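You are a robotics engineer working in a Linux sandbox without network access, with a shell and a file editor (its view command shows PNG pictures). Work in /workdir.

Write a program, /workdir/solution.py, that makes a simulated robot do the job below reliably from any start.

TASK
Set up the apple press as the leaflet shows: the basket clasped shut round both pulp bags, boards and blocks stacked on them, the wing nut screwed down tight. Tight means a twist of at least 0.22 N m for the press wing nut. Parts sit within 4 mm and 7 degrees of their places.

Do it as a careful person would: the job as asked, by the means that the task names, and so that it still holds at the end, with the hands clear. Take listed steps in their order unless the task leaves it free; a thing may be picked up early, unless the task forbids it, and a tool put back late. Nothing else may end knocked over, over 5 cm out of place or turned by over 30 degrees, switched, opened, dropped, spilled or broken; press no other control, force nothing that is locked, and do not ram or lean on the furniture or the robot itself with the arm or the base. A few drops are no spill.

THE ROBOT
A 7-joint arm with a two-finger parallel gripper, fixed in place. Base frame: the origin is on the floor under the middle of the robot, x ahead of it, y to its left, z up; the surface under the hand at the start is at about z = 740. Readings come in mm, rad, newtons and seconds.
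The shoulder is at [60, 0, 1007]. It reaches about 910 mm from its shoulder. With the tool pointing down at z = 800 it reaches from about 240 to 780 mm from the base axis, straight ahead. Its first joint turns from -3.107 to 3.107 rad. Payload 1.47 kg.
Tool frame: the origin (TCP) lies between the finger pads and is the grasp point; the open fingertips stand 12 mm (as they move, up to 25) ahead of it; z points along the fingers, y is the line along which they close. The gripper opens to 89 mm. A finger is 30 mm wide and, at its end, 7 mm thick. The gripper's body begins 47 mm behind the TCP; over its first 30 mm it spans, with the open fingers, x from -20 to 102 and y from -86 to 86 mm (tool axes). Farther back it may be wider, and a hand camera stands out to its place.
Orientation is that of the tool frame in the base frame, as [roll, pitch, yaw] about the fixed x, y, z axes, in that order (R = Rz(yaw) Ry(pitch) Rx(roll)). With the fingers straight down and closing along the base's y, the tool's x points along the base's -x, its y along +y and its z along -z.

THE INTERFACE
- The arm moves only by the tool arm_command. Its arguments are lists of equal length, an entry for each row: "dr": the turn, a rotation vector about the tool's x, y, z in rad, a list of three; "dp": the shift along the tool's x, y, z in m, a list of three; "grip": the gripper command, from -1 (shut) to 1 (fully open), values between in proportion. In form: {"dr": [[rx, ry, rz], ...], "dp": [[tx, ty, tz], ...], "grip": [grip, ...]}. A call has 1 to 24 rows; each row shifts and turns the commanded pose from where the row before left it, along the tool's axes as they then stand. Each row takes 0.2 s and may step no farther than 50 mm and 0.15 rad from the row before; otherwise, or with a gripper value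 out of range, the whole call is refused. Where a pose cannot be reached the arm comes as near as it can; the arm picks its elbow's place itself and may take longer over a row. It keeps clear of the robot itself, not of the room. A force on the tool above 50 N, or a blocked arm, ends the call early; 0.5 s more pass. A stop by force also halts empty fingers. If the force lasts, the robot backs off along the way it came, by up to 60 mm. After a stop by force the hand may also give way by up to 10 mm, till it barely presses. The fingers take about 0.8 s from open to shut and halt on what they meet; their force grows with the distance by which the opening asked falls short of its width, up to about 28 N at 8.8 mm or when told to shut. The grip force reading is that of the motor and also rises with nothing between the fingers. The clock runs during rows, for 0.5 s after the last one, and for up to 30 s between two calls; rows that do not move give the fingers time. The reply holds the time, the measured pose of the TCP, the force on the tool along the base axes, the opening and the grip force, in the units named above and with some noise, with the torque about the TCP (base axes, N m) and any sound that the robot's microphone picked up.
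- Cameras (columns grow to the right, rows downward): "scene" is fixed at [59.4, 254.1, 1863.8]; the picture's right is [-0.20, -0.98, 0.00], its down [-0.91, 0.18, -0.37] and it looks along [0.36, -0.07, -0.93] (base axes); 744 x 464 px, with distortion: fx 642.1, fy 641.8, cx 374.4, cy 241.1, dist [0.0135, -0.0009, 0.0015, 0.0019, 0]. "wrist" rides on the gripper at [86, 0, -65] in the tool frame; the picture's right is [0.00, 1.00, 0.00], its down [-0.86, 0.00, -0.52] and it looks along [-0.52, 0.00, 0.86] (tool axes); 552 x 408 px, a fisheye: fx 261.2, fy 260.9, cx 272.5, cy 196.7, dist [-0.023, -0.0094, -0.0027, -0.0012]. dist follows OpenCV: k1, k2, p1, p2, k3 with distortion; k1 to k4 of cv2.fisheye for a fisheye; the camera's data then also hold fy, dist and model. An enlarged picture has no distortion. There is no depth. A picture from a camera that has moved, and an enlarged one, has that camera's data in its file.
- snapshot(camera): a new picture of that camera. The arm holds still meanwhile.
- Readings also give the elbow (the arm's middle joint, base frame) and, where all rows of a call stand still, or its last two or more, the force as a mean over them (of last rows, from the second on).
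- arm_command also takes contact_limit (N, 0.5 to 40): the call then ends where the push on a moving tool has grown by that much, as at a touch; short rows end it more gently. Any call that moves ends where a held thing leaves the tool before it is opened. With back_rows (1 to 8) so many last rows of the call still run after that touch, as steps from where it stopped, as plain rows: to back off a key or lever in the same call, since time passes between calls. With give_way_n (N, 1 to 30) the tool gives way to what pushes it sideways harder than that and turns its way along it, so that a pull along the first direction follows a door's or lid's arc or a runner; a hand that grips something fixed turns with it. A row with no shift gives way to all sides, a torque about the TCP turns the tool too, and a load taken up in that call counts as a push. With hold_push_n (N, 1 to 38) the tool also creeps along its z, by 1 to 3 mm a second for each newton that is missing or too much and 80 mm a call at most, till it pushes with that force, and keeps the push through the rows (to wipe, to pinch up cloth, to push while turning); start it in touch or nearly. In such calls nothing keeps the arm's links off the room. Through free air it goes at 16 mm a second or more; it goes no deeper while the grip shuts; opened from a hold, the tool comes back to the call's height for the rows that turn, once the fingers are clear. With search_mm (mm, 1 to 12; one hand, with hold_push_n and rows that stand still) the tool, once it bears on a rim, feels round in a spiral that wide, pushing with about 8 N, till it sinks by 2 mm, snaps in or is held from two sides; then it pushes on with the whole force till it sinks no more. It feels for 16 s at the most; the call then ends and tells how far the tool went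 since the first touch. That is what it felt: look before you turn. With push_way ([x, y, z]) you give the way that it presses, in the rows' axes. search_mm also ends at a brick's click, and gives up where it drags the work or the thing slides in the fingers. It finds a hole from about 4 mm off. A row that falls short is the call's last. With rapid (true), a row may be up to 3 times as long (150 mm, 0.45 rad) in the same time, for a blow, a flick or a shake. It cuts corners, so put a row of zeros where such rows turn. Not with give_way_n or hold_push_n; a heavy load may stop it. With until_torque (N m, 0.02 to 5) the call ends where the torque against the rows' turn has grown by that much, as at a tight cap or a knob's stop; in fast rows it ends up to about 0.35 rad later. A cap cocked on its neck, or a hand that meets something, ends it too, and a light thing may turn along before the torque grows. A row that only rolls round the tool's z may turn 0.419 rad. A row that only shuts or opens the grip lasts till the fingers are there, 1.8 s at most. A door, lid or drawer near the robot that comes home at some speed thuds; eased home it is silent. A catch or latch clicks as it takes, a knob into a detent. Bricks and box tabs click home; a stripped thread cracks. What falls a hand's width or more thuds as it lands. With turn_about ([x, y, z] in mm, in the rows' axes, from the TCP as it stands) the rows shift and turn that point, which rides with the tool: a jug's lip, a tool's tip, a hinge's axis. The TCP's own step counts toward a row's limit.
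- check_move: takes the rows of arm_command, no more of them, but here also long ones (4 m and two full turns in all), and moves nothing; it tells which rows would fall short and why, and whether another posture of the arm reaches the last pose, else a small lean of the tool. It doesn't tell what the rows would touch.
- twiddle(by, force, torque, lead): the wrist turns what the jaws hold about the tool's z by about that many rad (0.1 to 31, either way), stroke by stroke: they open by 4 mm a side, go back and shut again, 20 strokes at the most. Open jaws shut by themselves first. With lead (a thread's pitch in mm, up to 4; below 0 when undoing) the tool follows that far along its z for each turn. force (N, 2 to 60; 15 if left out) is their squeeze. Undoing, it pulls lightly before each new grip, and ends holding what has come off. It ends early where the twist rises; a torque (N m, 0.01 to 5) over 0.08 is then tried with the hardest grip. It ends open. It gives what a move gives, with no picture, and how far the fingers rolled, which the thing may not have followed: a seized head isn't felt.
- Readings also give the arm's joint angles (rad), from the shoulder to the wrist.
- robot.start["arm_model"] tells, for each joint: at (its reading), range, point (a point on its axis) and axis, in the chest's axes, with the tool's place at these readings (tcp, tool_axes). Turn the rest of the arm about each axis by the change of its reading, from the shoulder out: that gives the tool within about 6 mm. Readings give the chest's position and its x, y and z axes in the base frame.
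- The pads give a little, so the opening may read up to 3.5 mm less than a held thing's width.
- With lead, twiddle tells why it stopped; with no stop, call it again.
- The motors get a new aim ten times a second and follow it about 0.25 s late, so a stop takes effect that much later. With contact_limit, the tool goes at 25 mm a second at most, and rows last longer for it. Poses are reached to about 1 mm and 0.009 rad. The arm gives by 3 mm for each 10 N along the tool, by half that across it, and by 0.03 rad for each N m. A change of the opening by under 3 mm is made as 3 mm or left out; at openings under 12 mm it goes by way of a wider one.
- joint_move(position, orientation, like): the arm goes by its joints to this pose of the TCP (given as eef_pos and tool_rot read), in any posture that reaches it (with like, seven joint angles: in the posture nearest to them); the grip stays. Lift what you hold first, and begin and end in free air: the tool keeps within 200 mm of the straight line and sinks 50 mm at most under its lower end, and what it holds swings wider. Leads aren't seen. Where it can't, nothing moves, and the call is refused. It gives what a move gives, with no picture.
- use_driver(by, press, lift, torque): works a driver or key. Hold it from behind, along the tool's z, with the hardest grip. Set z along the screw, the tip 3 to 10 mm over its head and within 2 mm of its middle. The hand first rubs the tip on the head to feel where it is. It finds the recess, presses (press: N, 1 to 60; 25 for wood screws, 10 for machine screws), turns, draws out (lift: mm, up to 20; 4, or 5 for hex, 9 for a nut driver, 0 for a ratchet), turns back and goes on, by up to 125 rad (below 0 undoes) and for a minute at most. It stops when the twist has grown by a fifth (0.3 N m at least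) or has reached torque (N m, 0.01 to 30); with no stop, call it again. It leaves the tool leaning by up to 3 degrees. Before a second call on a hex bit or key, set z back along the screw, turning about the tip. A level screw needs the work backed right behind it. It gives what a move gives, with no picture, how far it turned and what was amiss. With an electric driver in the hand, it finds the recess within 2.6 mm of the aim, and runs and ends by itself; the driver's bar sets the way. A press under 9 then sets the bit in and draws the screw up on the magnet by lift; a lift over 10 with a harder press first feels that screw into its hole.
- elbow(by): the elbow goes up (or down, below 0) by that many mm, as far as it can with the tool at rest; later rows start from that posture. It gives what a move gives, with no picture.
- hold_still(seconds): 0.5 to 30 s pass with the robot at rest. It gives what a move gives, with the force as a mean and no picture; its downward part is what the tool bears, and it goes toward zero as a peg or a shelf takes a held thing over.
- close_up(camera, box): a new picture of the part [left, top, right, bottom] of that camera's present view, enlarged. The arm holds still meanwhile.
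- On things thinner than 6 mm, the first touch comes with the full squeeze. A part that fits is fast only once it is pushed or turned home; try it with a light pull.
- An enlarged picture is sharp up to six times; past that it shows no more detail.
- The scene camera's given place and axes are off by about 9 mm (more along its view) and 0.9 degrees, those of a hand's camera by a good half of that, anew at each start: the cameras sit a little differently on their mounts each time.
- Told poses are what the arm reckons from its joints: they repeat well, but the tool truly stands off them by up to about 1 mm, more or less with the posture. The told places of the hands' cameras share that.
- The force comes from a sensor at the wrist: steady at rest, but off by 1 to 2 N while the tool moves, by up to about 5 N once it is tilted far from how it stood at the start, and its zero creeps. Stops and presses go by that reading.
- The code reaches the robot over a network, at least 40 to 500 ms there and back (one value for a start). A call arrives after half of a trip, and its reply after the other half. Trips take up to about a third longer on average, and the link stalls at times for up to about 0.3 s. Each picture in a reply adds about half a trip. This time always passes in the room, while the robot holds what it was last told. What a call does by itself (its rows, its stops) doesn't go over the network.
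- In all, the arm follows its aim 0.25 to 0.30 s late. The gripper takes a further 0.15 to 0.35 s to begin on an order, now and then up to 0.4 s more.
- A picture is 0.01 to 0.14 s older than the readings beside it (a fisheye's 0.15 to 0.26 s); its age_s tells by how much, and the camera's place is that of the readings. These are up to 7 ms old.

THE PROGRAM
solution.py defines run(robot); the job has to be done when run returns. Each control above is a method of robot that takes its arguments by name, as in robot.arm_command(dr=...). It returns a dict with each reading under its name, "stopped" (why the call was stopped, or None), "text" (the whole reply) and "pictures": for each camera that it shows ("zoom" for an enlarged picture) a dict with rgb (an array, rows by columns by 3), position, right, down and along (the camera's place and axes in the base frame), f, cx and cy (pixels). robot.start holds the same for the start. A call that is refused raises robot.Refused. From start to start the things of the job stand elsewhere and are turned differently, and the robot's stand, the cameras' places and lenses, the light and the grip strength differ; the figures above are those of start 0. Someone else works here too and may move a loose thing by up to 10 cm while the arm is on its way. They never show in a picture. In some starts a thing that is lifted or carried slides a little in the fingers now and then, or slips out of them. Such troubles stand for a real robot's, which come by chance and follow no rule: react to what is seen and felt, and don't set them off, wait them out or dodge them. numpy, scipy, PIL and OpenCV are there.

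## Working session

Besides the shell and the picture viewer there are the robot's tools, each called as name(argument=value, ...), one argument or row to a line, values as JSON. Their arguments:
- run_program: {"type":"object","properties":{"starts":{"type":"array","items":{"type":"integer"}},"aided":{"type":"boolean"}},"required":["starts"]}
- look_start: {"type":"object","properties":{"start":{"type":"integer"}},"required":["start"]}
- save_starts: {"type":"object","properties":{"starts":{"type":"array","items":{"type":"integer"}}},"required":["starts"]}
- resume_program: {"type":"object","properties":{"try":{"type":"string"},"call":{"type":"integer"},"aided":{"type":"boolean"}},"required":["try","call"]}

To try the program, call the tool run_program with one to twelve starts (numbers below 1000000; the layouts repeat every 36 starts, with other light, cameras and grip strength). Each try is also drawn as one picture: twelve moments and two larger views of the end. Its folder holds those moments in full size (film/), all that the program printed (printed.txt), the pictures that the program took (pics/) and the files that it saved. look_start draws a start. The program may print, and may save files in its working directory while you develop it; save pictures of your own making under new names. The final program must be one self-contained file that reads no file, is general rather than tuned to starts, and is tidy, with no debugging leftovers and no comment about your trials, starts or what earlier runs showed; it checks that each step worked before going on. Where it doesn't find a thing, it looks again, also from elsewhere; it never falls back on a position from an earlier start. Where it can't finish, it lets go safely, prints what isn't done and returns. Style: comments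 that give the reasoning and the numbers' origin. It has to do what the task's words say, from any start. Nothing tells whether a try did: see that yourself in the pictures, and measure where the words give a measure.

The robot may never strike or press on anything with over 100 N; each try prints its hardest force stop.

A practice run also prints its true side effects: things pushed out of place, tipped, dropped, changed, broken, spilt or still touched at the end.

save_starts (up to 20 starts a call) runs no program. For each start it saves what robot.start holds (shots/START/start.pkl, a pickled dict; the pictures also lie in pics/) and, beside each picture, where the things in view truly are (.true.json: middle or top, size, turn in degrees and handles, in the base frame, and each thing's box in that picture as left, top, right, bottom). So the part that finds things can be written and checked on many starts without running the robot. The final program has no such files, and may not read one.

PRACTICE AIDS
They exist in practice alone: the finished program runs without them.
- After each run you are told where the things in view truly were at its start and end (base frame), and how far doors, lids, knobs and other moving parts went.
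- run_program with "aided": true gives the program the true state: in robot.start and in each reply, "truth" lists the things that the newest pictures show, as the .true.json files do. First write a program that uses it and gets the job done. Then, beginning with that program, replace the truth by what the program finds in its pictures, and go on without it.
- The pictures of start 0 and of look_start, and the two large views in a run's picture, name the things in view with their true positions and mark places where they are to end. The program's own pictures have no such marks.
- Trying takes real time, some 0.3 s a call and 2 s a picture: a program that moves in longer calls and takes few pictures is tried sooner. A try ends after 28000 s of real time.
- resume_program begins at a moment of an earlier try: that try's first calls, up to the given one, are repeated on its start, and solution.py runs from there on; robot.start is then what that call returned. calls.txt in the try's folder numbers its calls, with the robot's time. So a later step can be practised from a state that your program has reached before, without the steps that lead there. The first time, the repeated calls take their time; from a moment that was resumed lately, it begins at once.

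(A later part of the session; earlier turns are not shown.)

View /workdir/tmp/a.png

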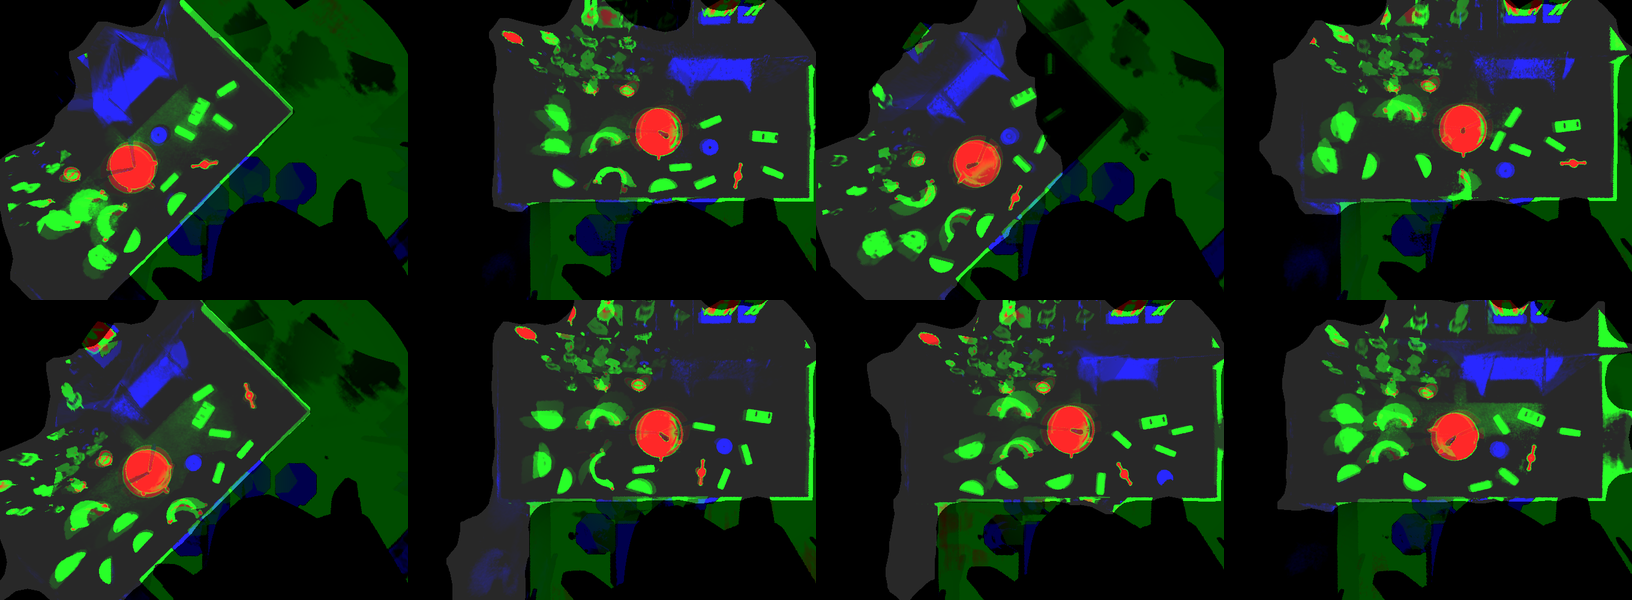

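```bash
cd /workdir; ls; wc -l src/*.py
```

```text
dev
mont.py
pics
runs
shots
solution.py
src
start0
tmp
  185 src/a_geometry.py
  109 src/b_parts.py
  193 src/c_vision.py
  139 src/d_arm.py
  237 src/e_find.py
  140 src/f_plan.py
 1003 total
```

```bash
cd /workdir; cat src/a_geometry.py src/b_parts.py
```

```text
import collections
import functools
import itertools

import numpy as np
import cv2
from scipy.spatial import ConvexHull
from scipy.spatial.transform import Rotation

inv = np.linalg.inv
norm = np.linalg.norm
rad = np.radians
UP = np.array([0.0, 0.0, 1.0])


# ---------------------------------------------------------------- poses (4 x 4, mm)

def pose(place=(0, 0, 0), turn=(0, 0, 0)):
    """A pose from a place and either a rotation vector or a rotation matrix."""
    T = np.eye(4)
    T[:3, :3] = turn if np.ndim(turn) == 2 else Rotation.from_rotvec(turn).as_matrix()
    T[:3, 3] = place
    return T


def flat(x, y, z, yaw=0.0):
    return pose((x, y, z), (0, 0, yaw))


def apply(T, points):
    return np.asarray(points, float) @ T[:3, :3].T + T[:3, 3]


def shifted(T, by):
    return pose(by) @ T


def turn_of(T):
    return Rotation.from_matrix(T[:3, :3]).as_rotvec()


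def yaw_of(T):
    return np.arctan2(T[1, 0], T[0, 0])


def lean_of(T):
    return np.arccos(np.clip(T[2, 2], -1, 1))


def wrap(angle):
    return (angle + np.pi) % (2 * np.pi) - np.pi


def between(A, B, share):
    """The pose that share of the way from A to B, straight and turning evenly."""
    turned = A[:3, :3] @ pose(turn=share * turn_of(inv(A) @ B))[:3, :3]
    return pose(A[:3, 3] + share * (B[:3, 3] - A[:3, 3]), turned)


# ---------------------------------------------------------------- shapes

def arc(r, first=0, last=360, n=48, at=(0, 0)):
    a = rad(np.linspace(first, last, n + 1))
    return np.c_[r * np.cos(a), r * np.sin(a)] + at


def level(xy, z):
    return np.c_[xy, np.full(len(xy), float(z))]


def prism(xy, low, high):
    return np.r_[level(xy, low), level(xy, high)]


def disc(r, low, high, n=32, at=(0, 0)):
    return prism(arc(r, n=n, at=at)[1:], low, high)


def box(x0, x1, y0, y1, low, high):
    return prism(np.array([[x0, y0], [x1, y0], [x1, y1], [x0, y1]], float), low, high)


def mirrored(points, axis):
    """The points and their mirror image."""
    return [points, points * (1 - 2 * np.eye(3)[axis])]


# How a surface differs from what usually lies behind it, in (brightness, red, blue).
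PLAIN, RED, DARK, WARM = np.zeros(3), np.array([-0.3, 0.95, 0]), np.array([-1.0, 0, 0]), np.array([0, 0.6, -0.8])


class Shape:
    """A thing as convex solids, with points along their edges for matching and for clearances.

    solids are (corners, tone) pairs; shells are alike but hide nothing; wires are extra lines such as
    the mouth of a hole; fillers hide and collide but are too rough to match against a picture.
    """

    def __init__(self, solids, wires=(), shells=(), fillers=(), step=2.5):
        self.faces, lines = [], []
        bodies = [*solids, *[(corners, None) for corners in fillers], *shells]
        for k, (corners, tone) in enumerate(bodies):
            hull = ConvexHull(corners)
            if k < len(solids) + len(fillers):
                self.faces.append(np.unique(hull.equations.round(5), axis=0))
            for f, (triangle, beside) in enumerate(zip(hull.simplices, hull.neighbors)):
                for j in range(3):
                    n1, n2 = hull.equations[f, :3], hull.equations[beside[j], :3]
                    if beside[j] > f and n1 @ n2 < 0.99999:
                        lines.append([*corners[triangle[j - 1]], *corners[triangle[j - 2]], *n1, *n2,
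                                      *(PLAIN if tone is None else tone), k, tone is not None])
        for wire in wires:
            lines += [[*a, *b, *np.zeros(9), -1, True] for a, b in zip(wire[:-1], wire[1:])]
        lines = np.array(lines)
        run = lines[:, 3:6] - lines[:, :3]
        length = norm(run, axis=1)
        count = np.maximum(1, np.round(length / step)).astype(int)
        line = np.repeat(np.arange(len(lines)), count)
        share = np.concatenate([(np.arange(n) + 0.5) / n for n in count])
        self.points = lines[line, :3] + run[line] * share[:, None]
        self.along = (run / length[:, None])[line]
        self.weight = (length / count / step)[line]
        self.side1, self.side2, self.tone = lines[line, 6:9], lines[line, 9:12], lines[line, 12:15]
        self.owner, self.drawn = lines[line, 15].astype(int), lines[line, 16] > 0
        self.crease = (self.side1 * self.side2).sum(1) < 0.75
        self.solids = [corners for corners, _ in bodies]
        self.corners = np.concatenate(self.solids)
        self.middle = (self.corners.min(0) + self.corners.max(0)) / 2
        self.radius = norm(self.corners - self.middle, axis=1).max()
        self.low = np.array([corners.min(0) for corners, _ in bodies[:len(self.faces)]])
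        self.high = np.array([corners.max(0) for corners, _ in bodies[:len(self.faces)]])
        # One point per 4 mm cell is enough for clearances.
        outline = np.r_[self.corners, self.points]
        self.probes = outline[np.unique(np.round(outline / 4), axis=0, return_index=True)[1]]

    def hides(self, eye, points, owner=None):
        """Which of the points lie behind one of the solids, seen from eye (all in the shape's frame)."""
        ray = points - eye
        short_of = 1 - 0.4 / norm(ray, axis=1)
        hidden = np.zeros(len(points), bool)
        for k, faces in enumerate(self.faces):
            rate = ray @ faces[:, :3].T
            meet = -(faces[:, :3] @ eye + faces[:, 3] + 0.05) / np.where(np.abs(rate) < 1e-9, 1e-9, rate)
            enter, leave = np.where(rate < 0, meet, 0).max(1), np.where(rate >= 0, meet, 1).min(1)
            hit = enter < np.minimum(leave, short_of)
            hidden |= hit if owner is None else hit & (owner != k)
        return hidden

    def visible(self, eye):
        """The edge points seen from eye, and which of them lie on an outline."""
        towards = eye - self.points
        front1, front2 = (towards * self.side1).sum(1) > 0, (towards * self.side2).sum(1) > 0
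        outline = front1 != front2
        seen = np.flatnonzero(self.drawn & (outline | (self.crease & front1) | (self.owner < 0)))
        seen = seen[~self.hides(eye, self.points[seen], self.owner[seen])]
        return seen, outline[seen]

    def distance(self, points, limit):
        """The least distance of the points from the solids, up to limit; below 0 inside."""
        reach = max(limit, 0)
        for axis in (2, 0, 1):
            points = points[(points[:, axis] > self.low[:, axis].min() - reach)
                            & (points[:, axis] < self.high[:, axis].max() + reach)]
        if len(points):
            close = ((points.max(0) > self.low - reach) & (points.min(0) < self.high + reach)).all(1)
            for k in np.flatnonzero(close):
                near = points[((points > self.low[k] - reach) & (points < self.high[k] + reach)).all(1)]
                if len(near):
                    limit = min(limit, (near @ self.faces[k][:, :3].T + self.faces[k][:, 3]).max(1).min())
        return limit


def clearance(shape, T, others, limit=15.0):
    """The gap between a shape at T and the nearest of others, a list of (shape, pose), up to limit."""
    for other, U in others:
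        relative = inv(U) @ T
        if norm(apply(relative, shape.middle) - other.middle) < shape.radius + other.radius + limit:
            limit = other.distance(apply(relative, shape.probes), limit)
            limit = shape.distance(apply(inv(relative), other.probes), limit)
    return limit


np.set_printoptions(suppress=True, linewidth=220, precision=1)  # build: drop
KNOWN = {'stopped','time','eef_pos','tool_rot','ft_force','ft_torque','finger_gap','grip_force','joint angles','elbow','chest position','chest axes','text','pictures','truth','mean force',"joints allow a turn about the tool's z of", 'arm_model'}  # build: drop
def LOG(*a): print(*a, file=open("log.txt", "a"))  # build: drop
from a_geometry import *  # build: drop


# ---------------------------------------------------------------- the press and the hand (mm, measured)
# Each part's frame lies in its underside. Basket halves, bags and boards have it on the axis of their
# arc, which bulges toward +y. The pan has it on the table under the spindle, x along the black keys.

FLOOR, SPINDLE_TOP, EYE_X = 42.0, 215.0, 72.0
HEIGHT = dict(basket=94.0, clasp=50.0, bag=88.0, board=14.0, block=20.0, plate=16.0, nut=24.0)


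def sector(inner, outer, first, last, low, high):
    return prism(np.r_[arc(outer, first, last, 2), arc(inner, first, last, 1)], low, high)


def half_moon(r, chord):
    first = np.degrees(np.arcsin(chord / r))
    return arc(r, first, 180 - first, 24)


def ball(r, at):
    rings = [level(arc(r * np.cos(a), n=16)[1:], r * np.sin(a)) for a in rad(np.linspace(-80, 80, 9))]
    return np.concatenate(rings)[:, [2, 0, 1]] + at


def make_pan():
    spindle = np.r_[disc(6.1, FLOOR, 213.5, 24), level(arc(4.8, n=24)[1:], SPINDLE_TOP)]
    keys = [(key, DARK) for key in mirrored(box(50.3, 74.3, -1.6, 1.6, FLOOR, 48), 0)]
    bowl = np.r_[level(arc(90, n=96)[1:], 40), level(arc(91, n=96)[1:], 57)]
    return Shape([(spindle, PLAIN), *keys], [level(arc(87.9, n=96), 57)], [(bowl, RED)])


def make_basket():
    staves = [sector(55, 62, middle - 9, middle + 9, 0, 94) for middle in 90 + 21 * np.arange(-3.5, 4)]
    ends = mirrored(box(49, 62.5, 2, 6.4, 0, 94), 0)
    eyes = mirrored(disc(6.2, 69, 83, 20, (EYE_X, 6.1)), 0)
    mouths = mirrored(level(arc(4.4, n=20, at=(EYE_X, 6.1)), 83), 0)
    return Shape([(wood, WARM) for wood in staves + ends] + [(eye, RED) for eye in eyes], mouths)


def make_clasp():
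    prongs = mirrored(box(-2.5, 2.5, 4.5, 9.5, 0, 26), 1)
    return Shape([(steel, PLAIN) for steel in [box(-2.5, 2.5, -10, 10, 26, 50), *prongs]], step=1.0)


def make_bag():
    body, cap = half_moon(51.5, 8.5), half_moon(46.5, 13.5)
    return Shape([(np.r_[prism(body, 5, 83), prism(cap, 0, 88)], WARM)])


def make_nut():
    arms = mirrored(disc(4.5, 15, 44, 16)[:, [2, 0, 1]] + (0, 0, 14), 0)
    knobs = mirrored(ball(7.6, (48.2, 0, 14.5)), 0)
    return Shape([(iron, RED) for iron in [disc(15.8, 0, 24, 40), *arms, *knobs]],
                 [level(arc(6.2, n=32), 24)], step=1.5)


def upright(yz, x0, x1):
    return prism(np.array(yz, float), x0, x1)[:, [2, 0, 1]]


def make_stand():
    """A leaflet's stand: a board that leans back by 30 degrees over a foot plate, on two gussets."""
    board = upright([(0, 2), (150, 264), (152.6, 262.5), (3.5, 2)], -210, 210)
    gussets = mirrored(upright([(3.5, 2), (183, 2), (123, 210)], 126, 128), 0)
    return Shape([(card, PLAIN) for card in [board, box(-210, 210, 0, 194, 0, 2), *gussets]], step=6)


SHAPE = dict(
    pan=make_pan(), basket=make_basket(), clasp=make_clasp(), bag=make_bag(), nut=make_nut(), stand=make_stand(),
    board=Shape([(prism(half_moon(53.2, 8), 0, 14), WARM)]),
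    block=Shape([(box(-42, 42, -12, 12, 0, 20), WARM)]),
    plate=Shape([(disc(37, 0, 5, 64), DARK), (disc(13.8, 5, 16, 32), DARK)], [level(arc(6.6, n=24), 16)], step=1.5),
    holder=Shape([(box(-50, 50, -22, 22, 0, 24), WARM)]),
)
# What the pan blocks besides its spindle: the bowl on its legs, and the spout.
PAN_BULK = Shape([(disc(91, 0, 57), RED), (box(-8, 8, -122, -85, 0, 50), RED), (disc(6.1, 57, SPINDLE_TOP, 12), PLAIN)])


def fingertip(gap):
    """How far the fingertips stand ahead of the TCP: they swing on 55 mm links as the jaws close."""
    return np.sqrt(55.0 ** 2 - (gap / 2 - 9) ** 2) - 29.9


def blade(half, r, end, near, far):
    """A layer of a finger with rounded corners, in a frame at the fingertip on the pad's face."""
    outline = np.r_[arc(r, 0, 90, 3, (half - r, end - r)), arc(r, 90, 180, 3, (r - half, end - r)),
                    [[-half, -38.2], [half, -38.2]]]
    return prism(outline, near, far)[:, [0, 2, 1]]


FINGER = [blade(15, 4.3, -1.15, 0, 2), blade(15.1, 3.6, 0.2, 2, 6.9), box(-6.9, 6.9, 6.9, 13.9, -45, -11)]


def jaws(gap):
    """Corners of the fingers' layers, and of rough blocks for their links and the palm, in the tool frame."""
    tip = np.array([0, gap / 2, fingertip(gap)])
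    links = np.r_[box(-13, 13, 4, 15, -48, -30) + tip, box(-13, 13, 8, 26, -50, -45),
                  box(-7, 7, 30, 48.5, -76, -68) + tip]
    return ([side for layer in FINGER for side in mirrored(layer + tip, 1)],
            [*mirrored(links, 1), box(-22, 25, -50, 50, -125, -47)])


@functools.cache
def hand(gap):
    """The whole hand with camera and wrist, at an opening in whole mm."""
    fingers, palm = jaws(gap)
    behind = [box(20, 105, -16, 16, -95, -47), box(-56, -30, -25, 25, -118, -78), disc(50, -290, -125, 12)]
    return Shape([(layer, DARK) for layer in fingers], fillers=palm + behind, step=3.0)
```

```bash
cd /workdir; cat src/c_vision.py src/d_arm.py
```

```text
from a_geometry import *  # build: drop


# ---------------------------------------------------------------- pictures and model fitting

class View:
    """A picture of the hand camera with its lens and the camera pose that the robot told."""

    def __init__(self, picture):
        self.rgb = picture["rgb"]
        axes = np.array([picture["right"], picture["down"], picture["along"]]).T
        self.told = pose(picture["position"], Rotation.from_matrix(axes).as_matrix())
        self.f, self.fy = picture["f"], picture.get("fy", picture["f"])
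        self.centre = np.array([picture["cx"], picture["cy"]])
        self.fisheye = picture["dist"] if picture.get("model") == "fisheye" else None
        self.covered = np.zeros(self.rgb.shape[:2], np.uint8)
        # Logarithms make edges equally strong in light and shade; the offset tames grain in the dark.
        log = np.log(cv2.GaussianBlur(self.rgb.astype(np.float32), (0, 0), 0.8) + 12)
        self.tones = np.dstack([log.mean(2), 2 * (log[..., 0] - log[..., 1]), 2 * (log[..., 2] - log[..., 1])])

    def pixels(self, points):
        """Where points, given in the camera's frame, show in the picture."""
        if self.fisheye is None:
            scale = 1 / np.maximum(points[:, 2], 1e-3)
        else:
            r = np.maximum(np.hypot(points[:, 0], points[:, 1]), 1e-9)
            angle = np.arctan2(r, points[:, 2])
            bent = np.minimum(angle, 1.3) ** 2
            scale = angle * (1 + bent * np.polyval(self.fisheye[::-1], bent)) / r
        return points[:, :2] * scale[:, None] * (self.f, self.fy) + self.centre

    def holds(self, pixels, margin=4):
        """Which pixels lie in the picture and are not covered by the hand."""
        height, width = self.rgb.shape[:2]
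        inside = ((pixels > margin) & (pixels < np.array([width, height]) - 1 - margin)).all(1)
        if self.fisheye is not None:
            # The fisheye's image circle ends a little over 1 rad off its axis.
            inside &= norm(pixels - self.centre, axis=1) < self.f
        column, row = pixels[inside].astype(int).T
        inside[inside] = self.covered[row, column] == 0
        return inside

    def silhouette(self, solids, T):
        """A mask of convex solids, given by their corners, at T in the camera's frame."""
        mask = np.zeros(self.rgb.shape[:2], np.uint8)
        shares = np.linspace(0, 1, 12)[:, None, None, None]
        for corners in solids:
            if len(corners) <= 24:
                # Long edges bend in the fisheye or pass behind the camera, so points along them count too.
                corners = (shares * corners[:, None] + (1 - shares) * corners).reshape(-1, 3)
            points = apply(T, corners)
            pixels = self.pixels(points[points[:, 2] > 2]).clip(-4000, 4000)
            if len(pixels):
                cv2.fillConvexPoly(mask, cv2.convexHull(np.round(pixels).astype(np.int32)), 1)
        return mask


class Edges:
    """A shape's visible edge points in one view, and the picture's edge strength across each of them.

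    T is the shape's pose in the camera's frame; screens are (shape, pose) pairs that may hide it;
    reach is how far to each side of an edge the picture is read, in mm.
    """

    def __init__(self, view, shape, T, screens, reach):
        seen, outline = shape.visible(inv(T)[:3, 3])
        at = apply(T, shape.points[seen])
        self.view, self.expected = view, shape.weight[seen].sum()
        pixels = view.pixels(at)
        along = view.pixels(apply(T, shape.points[seen] + 0.1 * shape.along[seen])) - pixels
        scale = view.f / norm(at, axis=1)
        stretch = norm(along, axis=1) / (0.1 * scale)
        keep = view.holds(pixels) & (stretch > 0.2)
        for screen, U in screens:
            keep[keep] = ~screen.hides(inv(U)[:3, 3], apply(inv(U), at[keep]))
        seen, outline, self.pixels, self.scale = seen[keep], outline[keep], pixels[keep], scale[keep]
        self.points, self.weight = shape.points[seen], shape.weight[seen] * np.minimum(stretch[keep], 1)
        if not len(seen):
            return
        along = along[keep] / norm(along[keep], axis=1)[:, None]
        across = np.c_[-along[:, 1], along[:, 0]]
        outward = view.pixels(apply(T, self.points + 0.1 * (shape.side1 + shape.side2)[seen])) - self.pixels
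        self.across = across * np.where((outward * across).sum(1) < 0, -1, 1)[:, None]
        self.span = int(np.ceil(max(3, reach * np.median(self.scale))))
        offsets = np.arange(-self.span - 2, self.span + 3)
        profile = 0
        for aside in (-2, 0, 2):
            spots = (self.pixels + aside * along)[:, None] + offsets[None, :, None] * self.across[:, None]
            profile = profile + cv2.remap(view.tones, spots.astype(np.float32), None, cv2.INTER_LINEAR,
                                          borderMode=cv2.BORDER_REPLICATE) / 3
        drop = (profile[:, :-2] - profile[:, 2:]) / 2
        size = norm(drop, axis=2) + 1e-6
        # An outline counts less where the colour changes the wrong way round for its material.
        tone = shape.tone[seen] * outline[:, None]
        agree = (drop * tone[:, None]).sum(2) / size
        trust = np.where(tone.any(1)[:, None], np.clip(0.5 + agree, 0.1, 1), 0.8)[:, 1:-1]
        before, size, after = size[:, :-2], size[:, 1:-1], size[:, 2:]
        # Saturating at about twice the grain keeps one strong edge from outweighing many faint ones.
        self.strength = ((size >= before) & (size > after)) * trust * size ** 2 / (size ** 2 + 0.03 ** 2)
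        self.size = size
        self.offset = offsets[2:-2] + np.clip(0.5 * (before - after) / np.minimum(before - 2 * size + after, -1e-9), -0.5, 0.5)

    def shifts(self, T):
        """How many pixels outward each point lies with the shape at T instead."""
        return ((self.view.pixels(apply(T, self.points)) - self.pixels) * self.across).sum(1)

    def nearest(self, width):
        """Offset in pixels and strength of the best edge within about width mm of each point."""
        width = np.maximum(width * self.scale, 1.0)[:, None]
        pull = self.strength * self.size ** 0.25 * np.exp(-0.5 * (self.offset / width) ** 2)
        best = np.arange(len(pull)), pull.argmax(1)
        return self.offset[best], self.strength[best]

    def support(self):
        """The weight of the points that lie on an edge of the picture, to half a millimetre or a pixel."""
        width = np.maximum(0.5 * self.scale, 1.0)[:, None]
        return self.weight @ (self.strength * np.exp(-0.5 * (self.offset / width) ** 2)).max(1)


class Fit:
    """Matches shapes to pictures by moving some parameters x, which start at 0.

    Each term is (view, shape, place, screens): place(x) is the shape's pose in that camera's frame.
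    spread tells how far each parameter may be off; reach how far that may move an edge, in mm.
    A random search over the edge strengths picks the right edges, then least squares settles on them.
    """

    def __init__(self, terms, spread, reach):
        self.terms, self.spread = terms, np.asarray(spread, float)
        self.x = np.zeros(len(spread))
        self.support, self.count, self.shown = 0.0, 0.0, 0.0
        self.error = self.spread.copy()
        for share in (1.0, 0.4) if reach > 3 else (1.0,):
            self._search(reach * share, share)
        for width in (0.9, 0.6, 0.5):
            self._settle(width)
        found = [edges for edges, _ in self._read(1.5)]
        if found:
            self.count = sum(edges.weight.sum() for edges in found)
            self.support = sum(edges.support() for edges in found) / self.count
            self.shown = self.count / sum(edges.expected for edges in found)

    def _read(self, reach):
        """Each term's edges and how they move, in pixels per spread of each parameter."""
        read = []
        for view, shape, place, screens in self.terms:
            edges = Edges(view, shape, place(self.x), screens, reach)
            if len(edges.points):
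                slopes = [edges.shifts(place(self.x + 0.01 * step)) * 100 for step in np.diag(self.spread)]
                read.append((edges, np.array(slopes).T))
        return read

    def _search(self, reach, share):
        read = self._read(reach)
        if not read:
            return
        total = sum(edges.weight.sum() for edges, _ in read)
        chance = np.random.default_rng(0)
        size = len(self.x)
        best = np.zeros((1, size))
        for narrowing in (1, 0.6, 0.35, 0.2, 0.1):
            tries = np.r_[best, best[chance.integers(len(best), size=700)]
                          + share * narrowing * chance.normal(size=(700, size))]
            score = -0.004 * ((tries + self.x / self.spread) ** 2).sum(1)
            for edges, slopes in read:
                blur = max(0.8, 0.2 * reach * narrowing * np.median(edges.scale))
                steps = np.arange(-edges.span, edges.span + 1)
                bell = np.exp(-0.5 * ((steps[:, None] - steps) / blur) ** 2).astype(np.float32)
                gain = np.pad(np.minimum(edges.strength.astype(np.float32) @ bell, 1), ((0, 0), (1, 1)))
                column = np.clip(np.rint(tries @ slopes.T).astype(int) + edges.span + 1, 0, 2 * edges.span + 2)
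                score += gain[np.arange(len(gain)), column] @ edges.weight / total
            best = tries[np.argsort(-score)[:20]]
        self.x = self.x + best[0] * self.spread

    def _settle(self, width):
        slopes, misses, weights, widths = [], [], [], []
        for edges, slope in self._read(3 * width):
            offset, strength = edges.nearest(width)
            slopes.append(slope / edges.scale[:, None])
            misses.append(offset / edges.scale)
            weights.append(edges.weight * strength)
            widths.append(np.maximum(width, 1 / edges.scale))
        if not slopes:
            return
        slopes, misses, weights, widths = map(np.concatenate, (slopes, misses, weights, widths))
        step = np.zeros(len(self.x))
        for _ in range(5):
            # Neighbouring points err alike, so each counts as a measurement good to only 0.7 mm.
            weight = weights / (1 + ((misses - slopes @ step) / widths) ** 2) ** 2 / 0.7 ** 2
            normal = slopes.T @ (slopes * weight[:, None]) + np.eye(len(step))
            step = np.linalg.solve(normal, slopes.T @ (weight * misses) - self.x / self.spread)
        self.x = self.x + step * self.spread
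        self.error = np.sqrt(np.diag(inv(normal))) * self.spread
from b_parts import *  # build: drop
from c_vision import *  # build: drop


# ---------------------------------------------------------------- the arm

FULL_GAP = 88.8


def pointing(yaw, tilt=0.0):
    """A tool orientation with the camera's side toward yaw and the fingers tilted that way from straight down."""
    return (pose(turn=(0, 0, yaw)) @ pose(turn=(np.pi, 0, 0)) @ pose(turn=(0, tilt, 0)))[:3, :3]


class Reach:
    """Inverse kinematics from the robot's own description of its joints."""

    def __init__(self, start):
        model = start["arm_model"]
        chest = pose(start["chest position"], np.array(start["chest axes"]).T)
        self.at, self.range = np.array(model["at"]), np.array(model["range"])
        self.point, self.axis = apply(chest, model["point"]), np.array(model["axis"]) @ chest[:3, :3].T
        self.axis /= norm(self.axis, axis=1)[:, None]
        self.tool = chest @ pose(model["tcp"], Rotation.from_matrix(np.array(model["tool_axes"]).T).as_matrix())
        self.shoulder = self.point[0]

    def bearing(self, place):
        return np.arctan2(place[1] - self.shoulder[1], place[0] - self.shoulder[0])

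    def _forward(self, joints):
        T, axes, points = np.eye(4), [], []
        turns = Rotation.from_rotvec(self.axis * (joints - self.at)[:, None]).as_matrix()
        for point, axis, turn in zip(self.point, self.axis, turns):
            axes.append(T[:3, :3] @ axis)
            points.append(apply(T, point))
            T = T @ pose(point - turn @ point, turn)
        T = T @ self.tool
        # Places are scaled by 300 mm, the arm's link length, to weigh as much as turns.
        return T, np.r_[np.cross(axes, T[:3, 3] - np.array(points)).T / 300, np.array(axes).T]

    def slack(self, T):
        """How much of the arm's length is left: the wrist lies 247 mm behind the TCP and 76 mm aside,
        and upper arm and forearm stretch to 649 mm."""
        way = T[:3, 3] - 247 * T[:3, 2] - self.shoulder
        ahead = way @ T[:3, 2]
        return 649 - np.hypot(ahead, norm(way - ahead * T[:3, 2]) - 76)

    def joints(self, T, margin=0.12):
        """The elbow-up posture that reaches T with every joint that far inside its range, or None."""
        if self.slack(T) < 8:
            return None
        bearing = self.bearing(T[:3, 3] - 247 * T[:3, 2])
        joints = np.array([bearing, 0.2, 0, 1.7, 0, 1.4, wrap(bearing - np.arctan2(-T[0, 1], T[1, 1]) + np.pi)])
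        for _ in range(40):
            now, slopes = self._forward(joints)
            miss = np.r_[(T[:3, 3] - now[:3, 3]) / 300, turn_of(T @ inv(now))]
            if norm(miss) < 0.002:
                inside = (joints > self.range[:, 0] + margin) & (joints < self.range[:, 1] - margin)
                return joints if inside.all() and joints[3] < 2.9 else None
            # Leaving the upper arm's roll at 0 keeps the elbow straight above the line to the wrist.
            slopes[:, 2] = 0
            step = slopes.T @ np.linalg.solve(slopes @ slopes.T + 1e-3 * np.eye(6), miss)
            joints += step * min(1, 0.5 / np.abs(step).max())
        return None


class Arm:
    """Moves the tool to poses in the base frame and keeps the latest readings.

    Rows count from the commanded pose, while the joints land on steps of about 1 mm and 0.009 rad.
    So the commanded pose is kept as aim; counting from the measured one would add two such errors.
    """

    def __init__(self, robot):
        self.robot, self.reach = robot, Reach(robot.start)
        self.grip = 1.0
        self._read(robot.start)
        self.aim = self.T

    def _read(self, reply):
        self.T = pose(reply["eef_pos"], Rotation.from_euler("xyz", reply["tool_rot"]).as_matrix())
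        self.gap, self.joints = reply["finger_gap"], np.array(reply["joint angles"])
        self.force, self.torque = np.array(reply.get("mean force", reply["ft_force"])), np.array(reply["ft_torque"])
        self.stopped = reply["stopped"]
        LOG("   ", reply["time"], self.T[:3, 3], "F", self.force, "T", self.torque * 100, "gap", self.gap, (self.stopped or "")[:60], {k: v for k, v in reply.items() if k not in KNOWN and not k.startswith("stopped")} or "")  # build: drop
        return self.stopped

    def _arrived(self, aim):
        """Keeps aim as the commanded pose, unless the tool was stopped or has been led elsewhere."""
        off = inv(aim) @ self.T
        astray = norm(off[:3, 3]) > 2 or norm(turn_of(off)) > 0.02
        self.aim = self.T if self.stopped or astray else aim

    def rows(self, moves, **options):
        """Runs rows, each a pose relative to the one before; returns why they were stopped, or None."""
        for k in range(0, len(moves), 24):
            some = moves[k:k + 24]
            self._read(self.robot.arm_command(dr=[turn_of(move).tolist() for move in some],
                                              dp=[(move[:3, 3] / 1000).tolist() for move in some],
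                                              grip=[self.grip] * len(some), **options))
            self._arrived(functools.reduce(np.matmul, some, self.aim))
            if self.stopped:
                break
        return self.stopped

    def go(self, *goals, step=30.0, turn=0.12, rest=1, **options):
        """Goes straight through the poses, at most step mm and turn rad a row, then rests for some rows."""
        path = [self.aim]
        for goal in goals:
            here = path[-1]
            count = int(max(norm(goal[:3, 3] - here[:3, 3]) / step, norm(turn_of(inv(here) @ goal)) / turn)) + 1
            path += [between(here, goal, (k + 1) / count) for k in range(count)]
        return self.rows([inv(a) @ b for a, b in zip(path, path[1:])] + [np.eye(4)] * rest, **options)

    def move(self, by, **options):
        return self.go(shifted(self.aim, by), **options)

    def rest(self, seconds=0.5):
        self._read(self.robot.hold_still(seconds=seconds))

    def jaws(self, gap):
        """Opens to gap mm; 0 grips with full force. Returns the opening reached."""
        self.grip = float(np.clip(2 * gap / FULL_GAP - 1, -1, 1))
        self.rows([np.eye(4)] * 3)
        return self.gap

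    def swing(self, T):
        """Goes by the joints to T in the elbow-up posture; returns whether it could."""
        joints = self.reach.joints(T, 0.02)
        if joints is None:
            return False
        angles = Rotation.from_matrix(T[:3, :3]).as_euler("xyz")
        try:
            self._read(self.robot.joint_move(position=T[:3, 3].tolist(), orientation=angles.tolist(), like=joints.tolist()))
        except self.robot.Refused as refusal:  # build: plain
            LOG("refused", refusal)  # build: drop
            return False
        self._arrived(T)
        return not self.stopped
```

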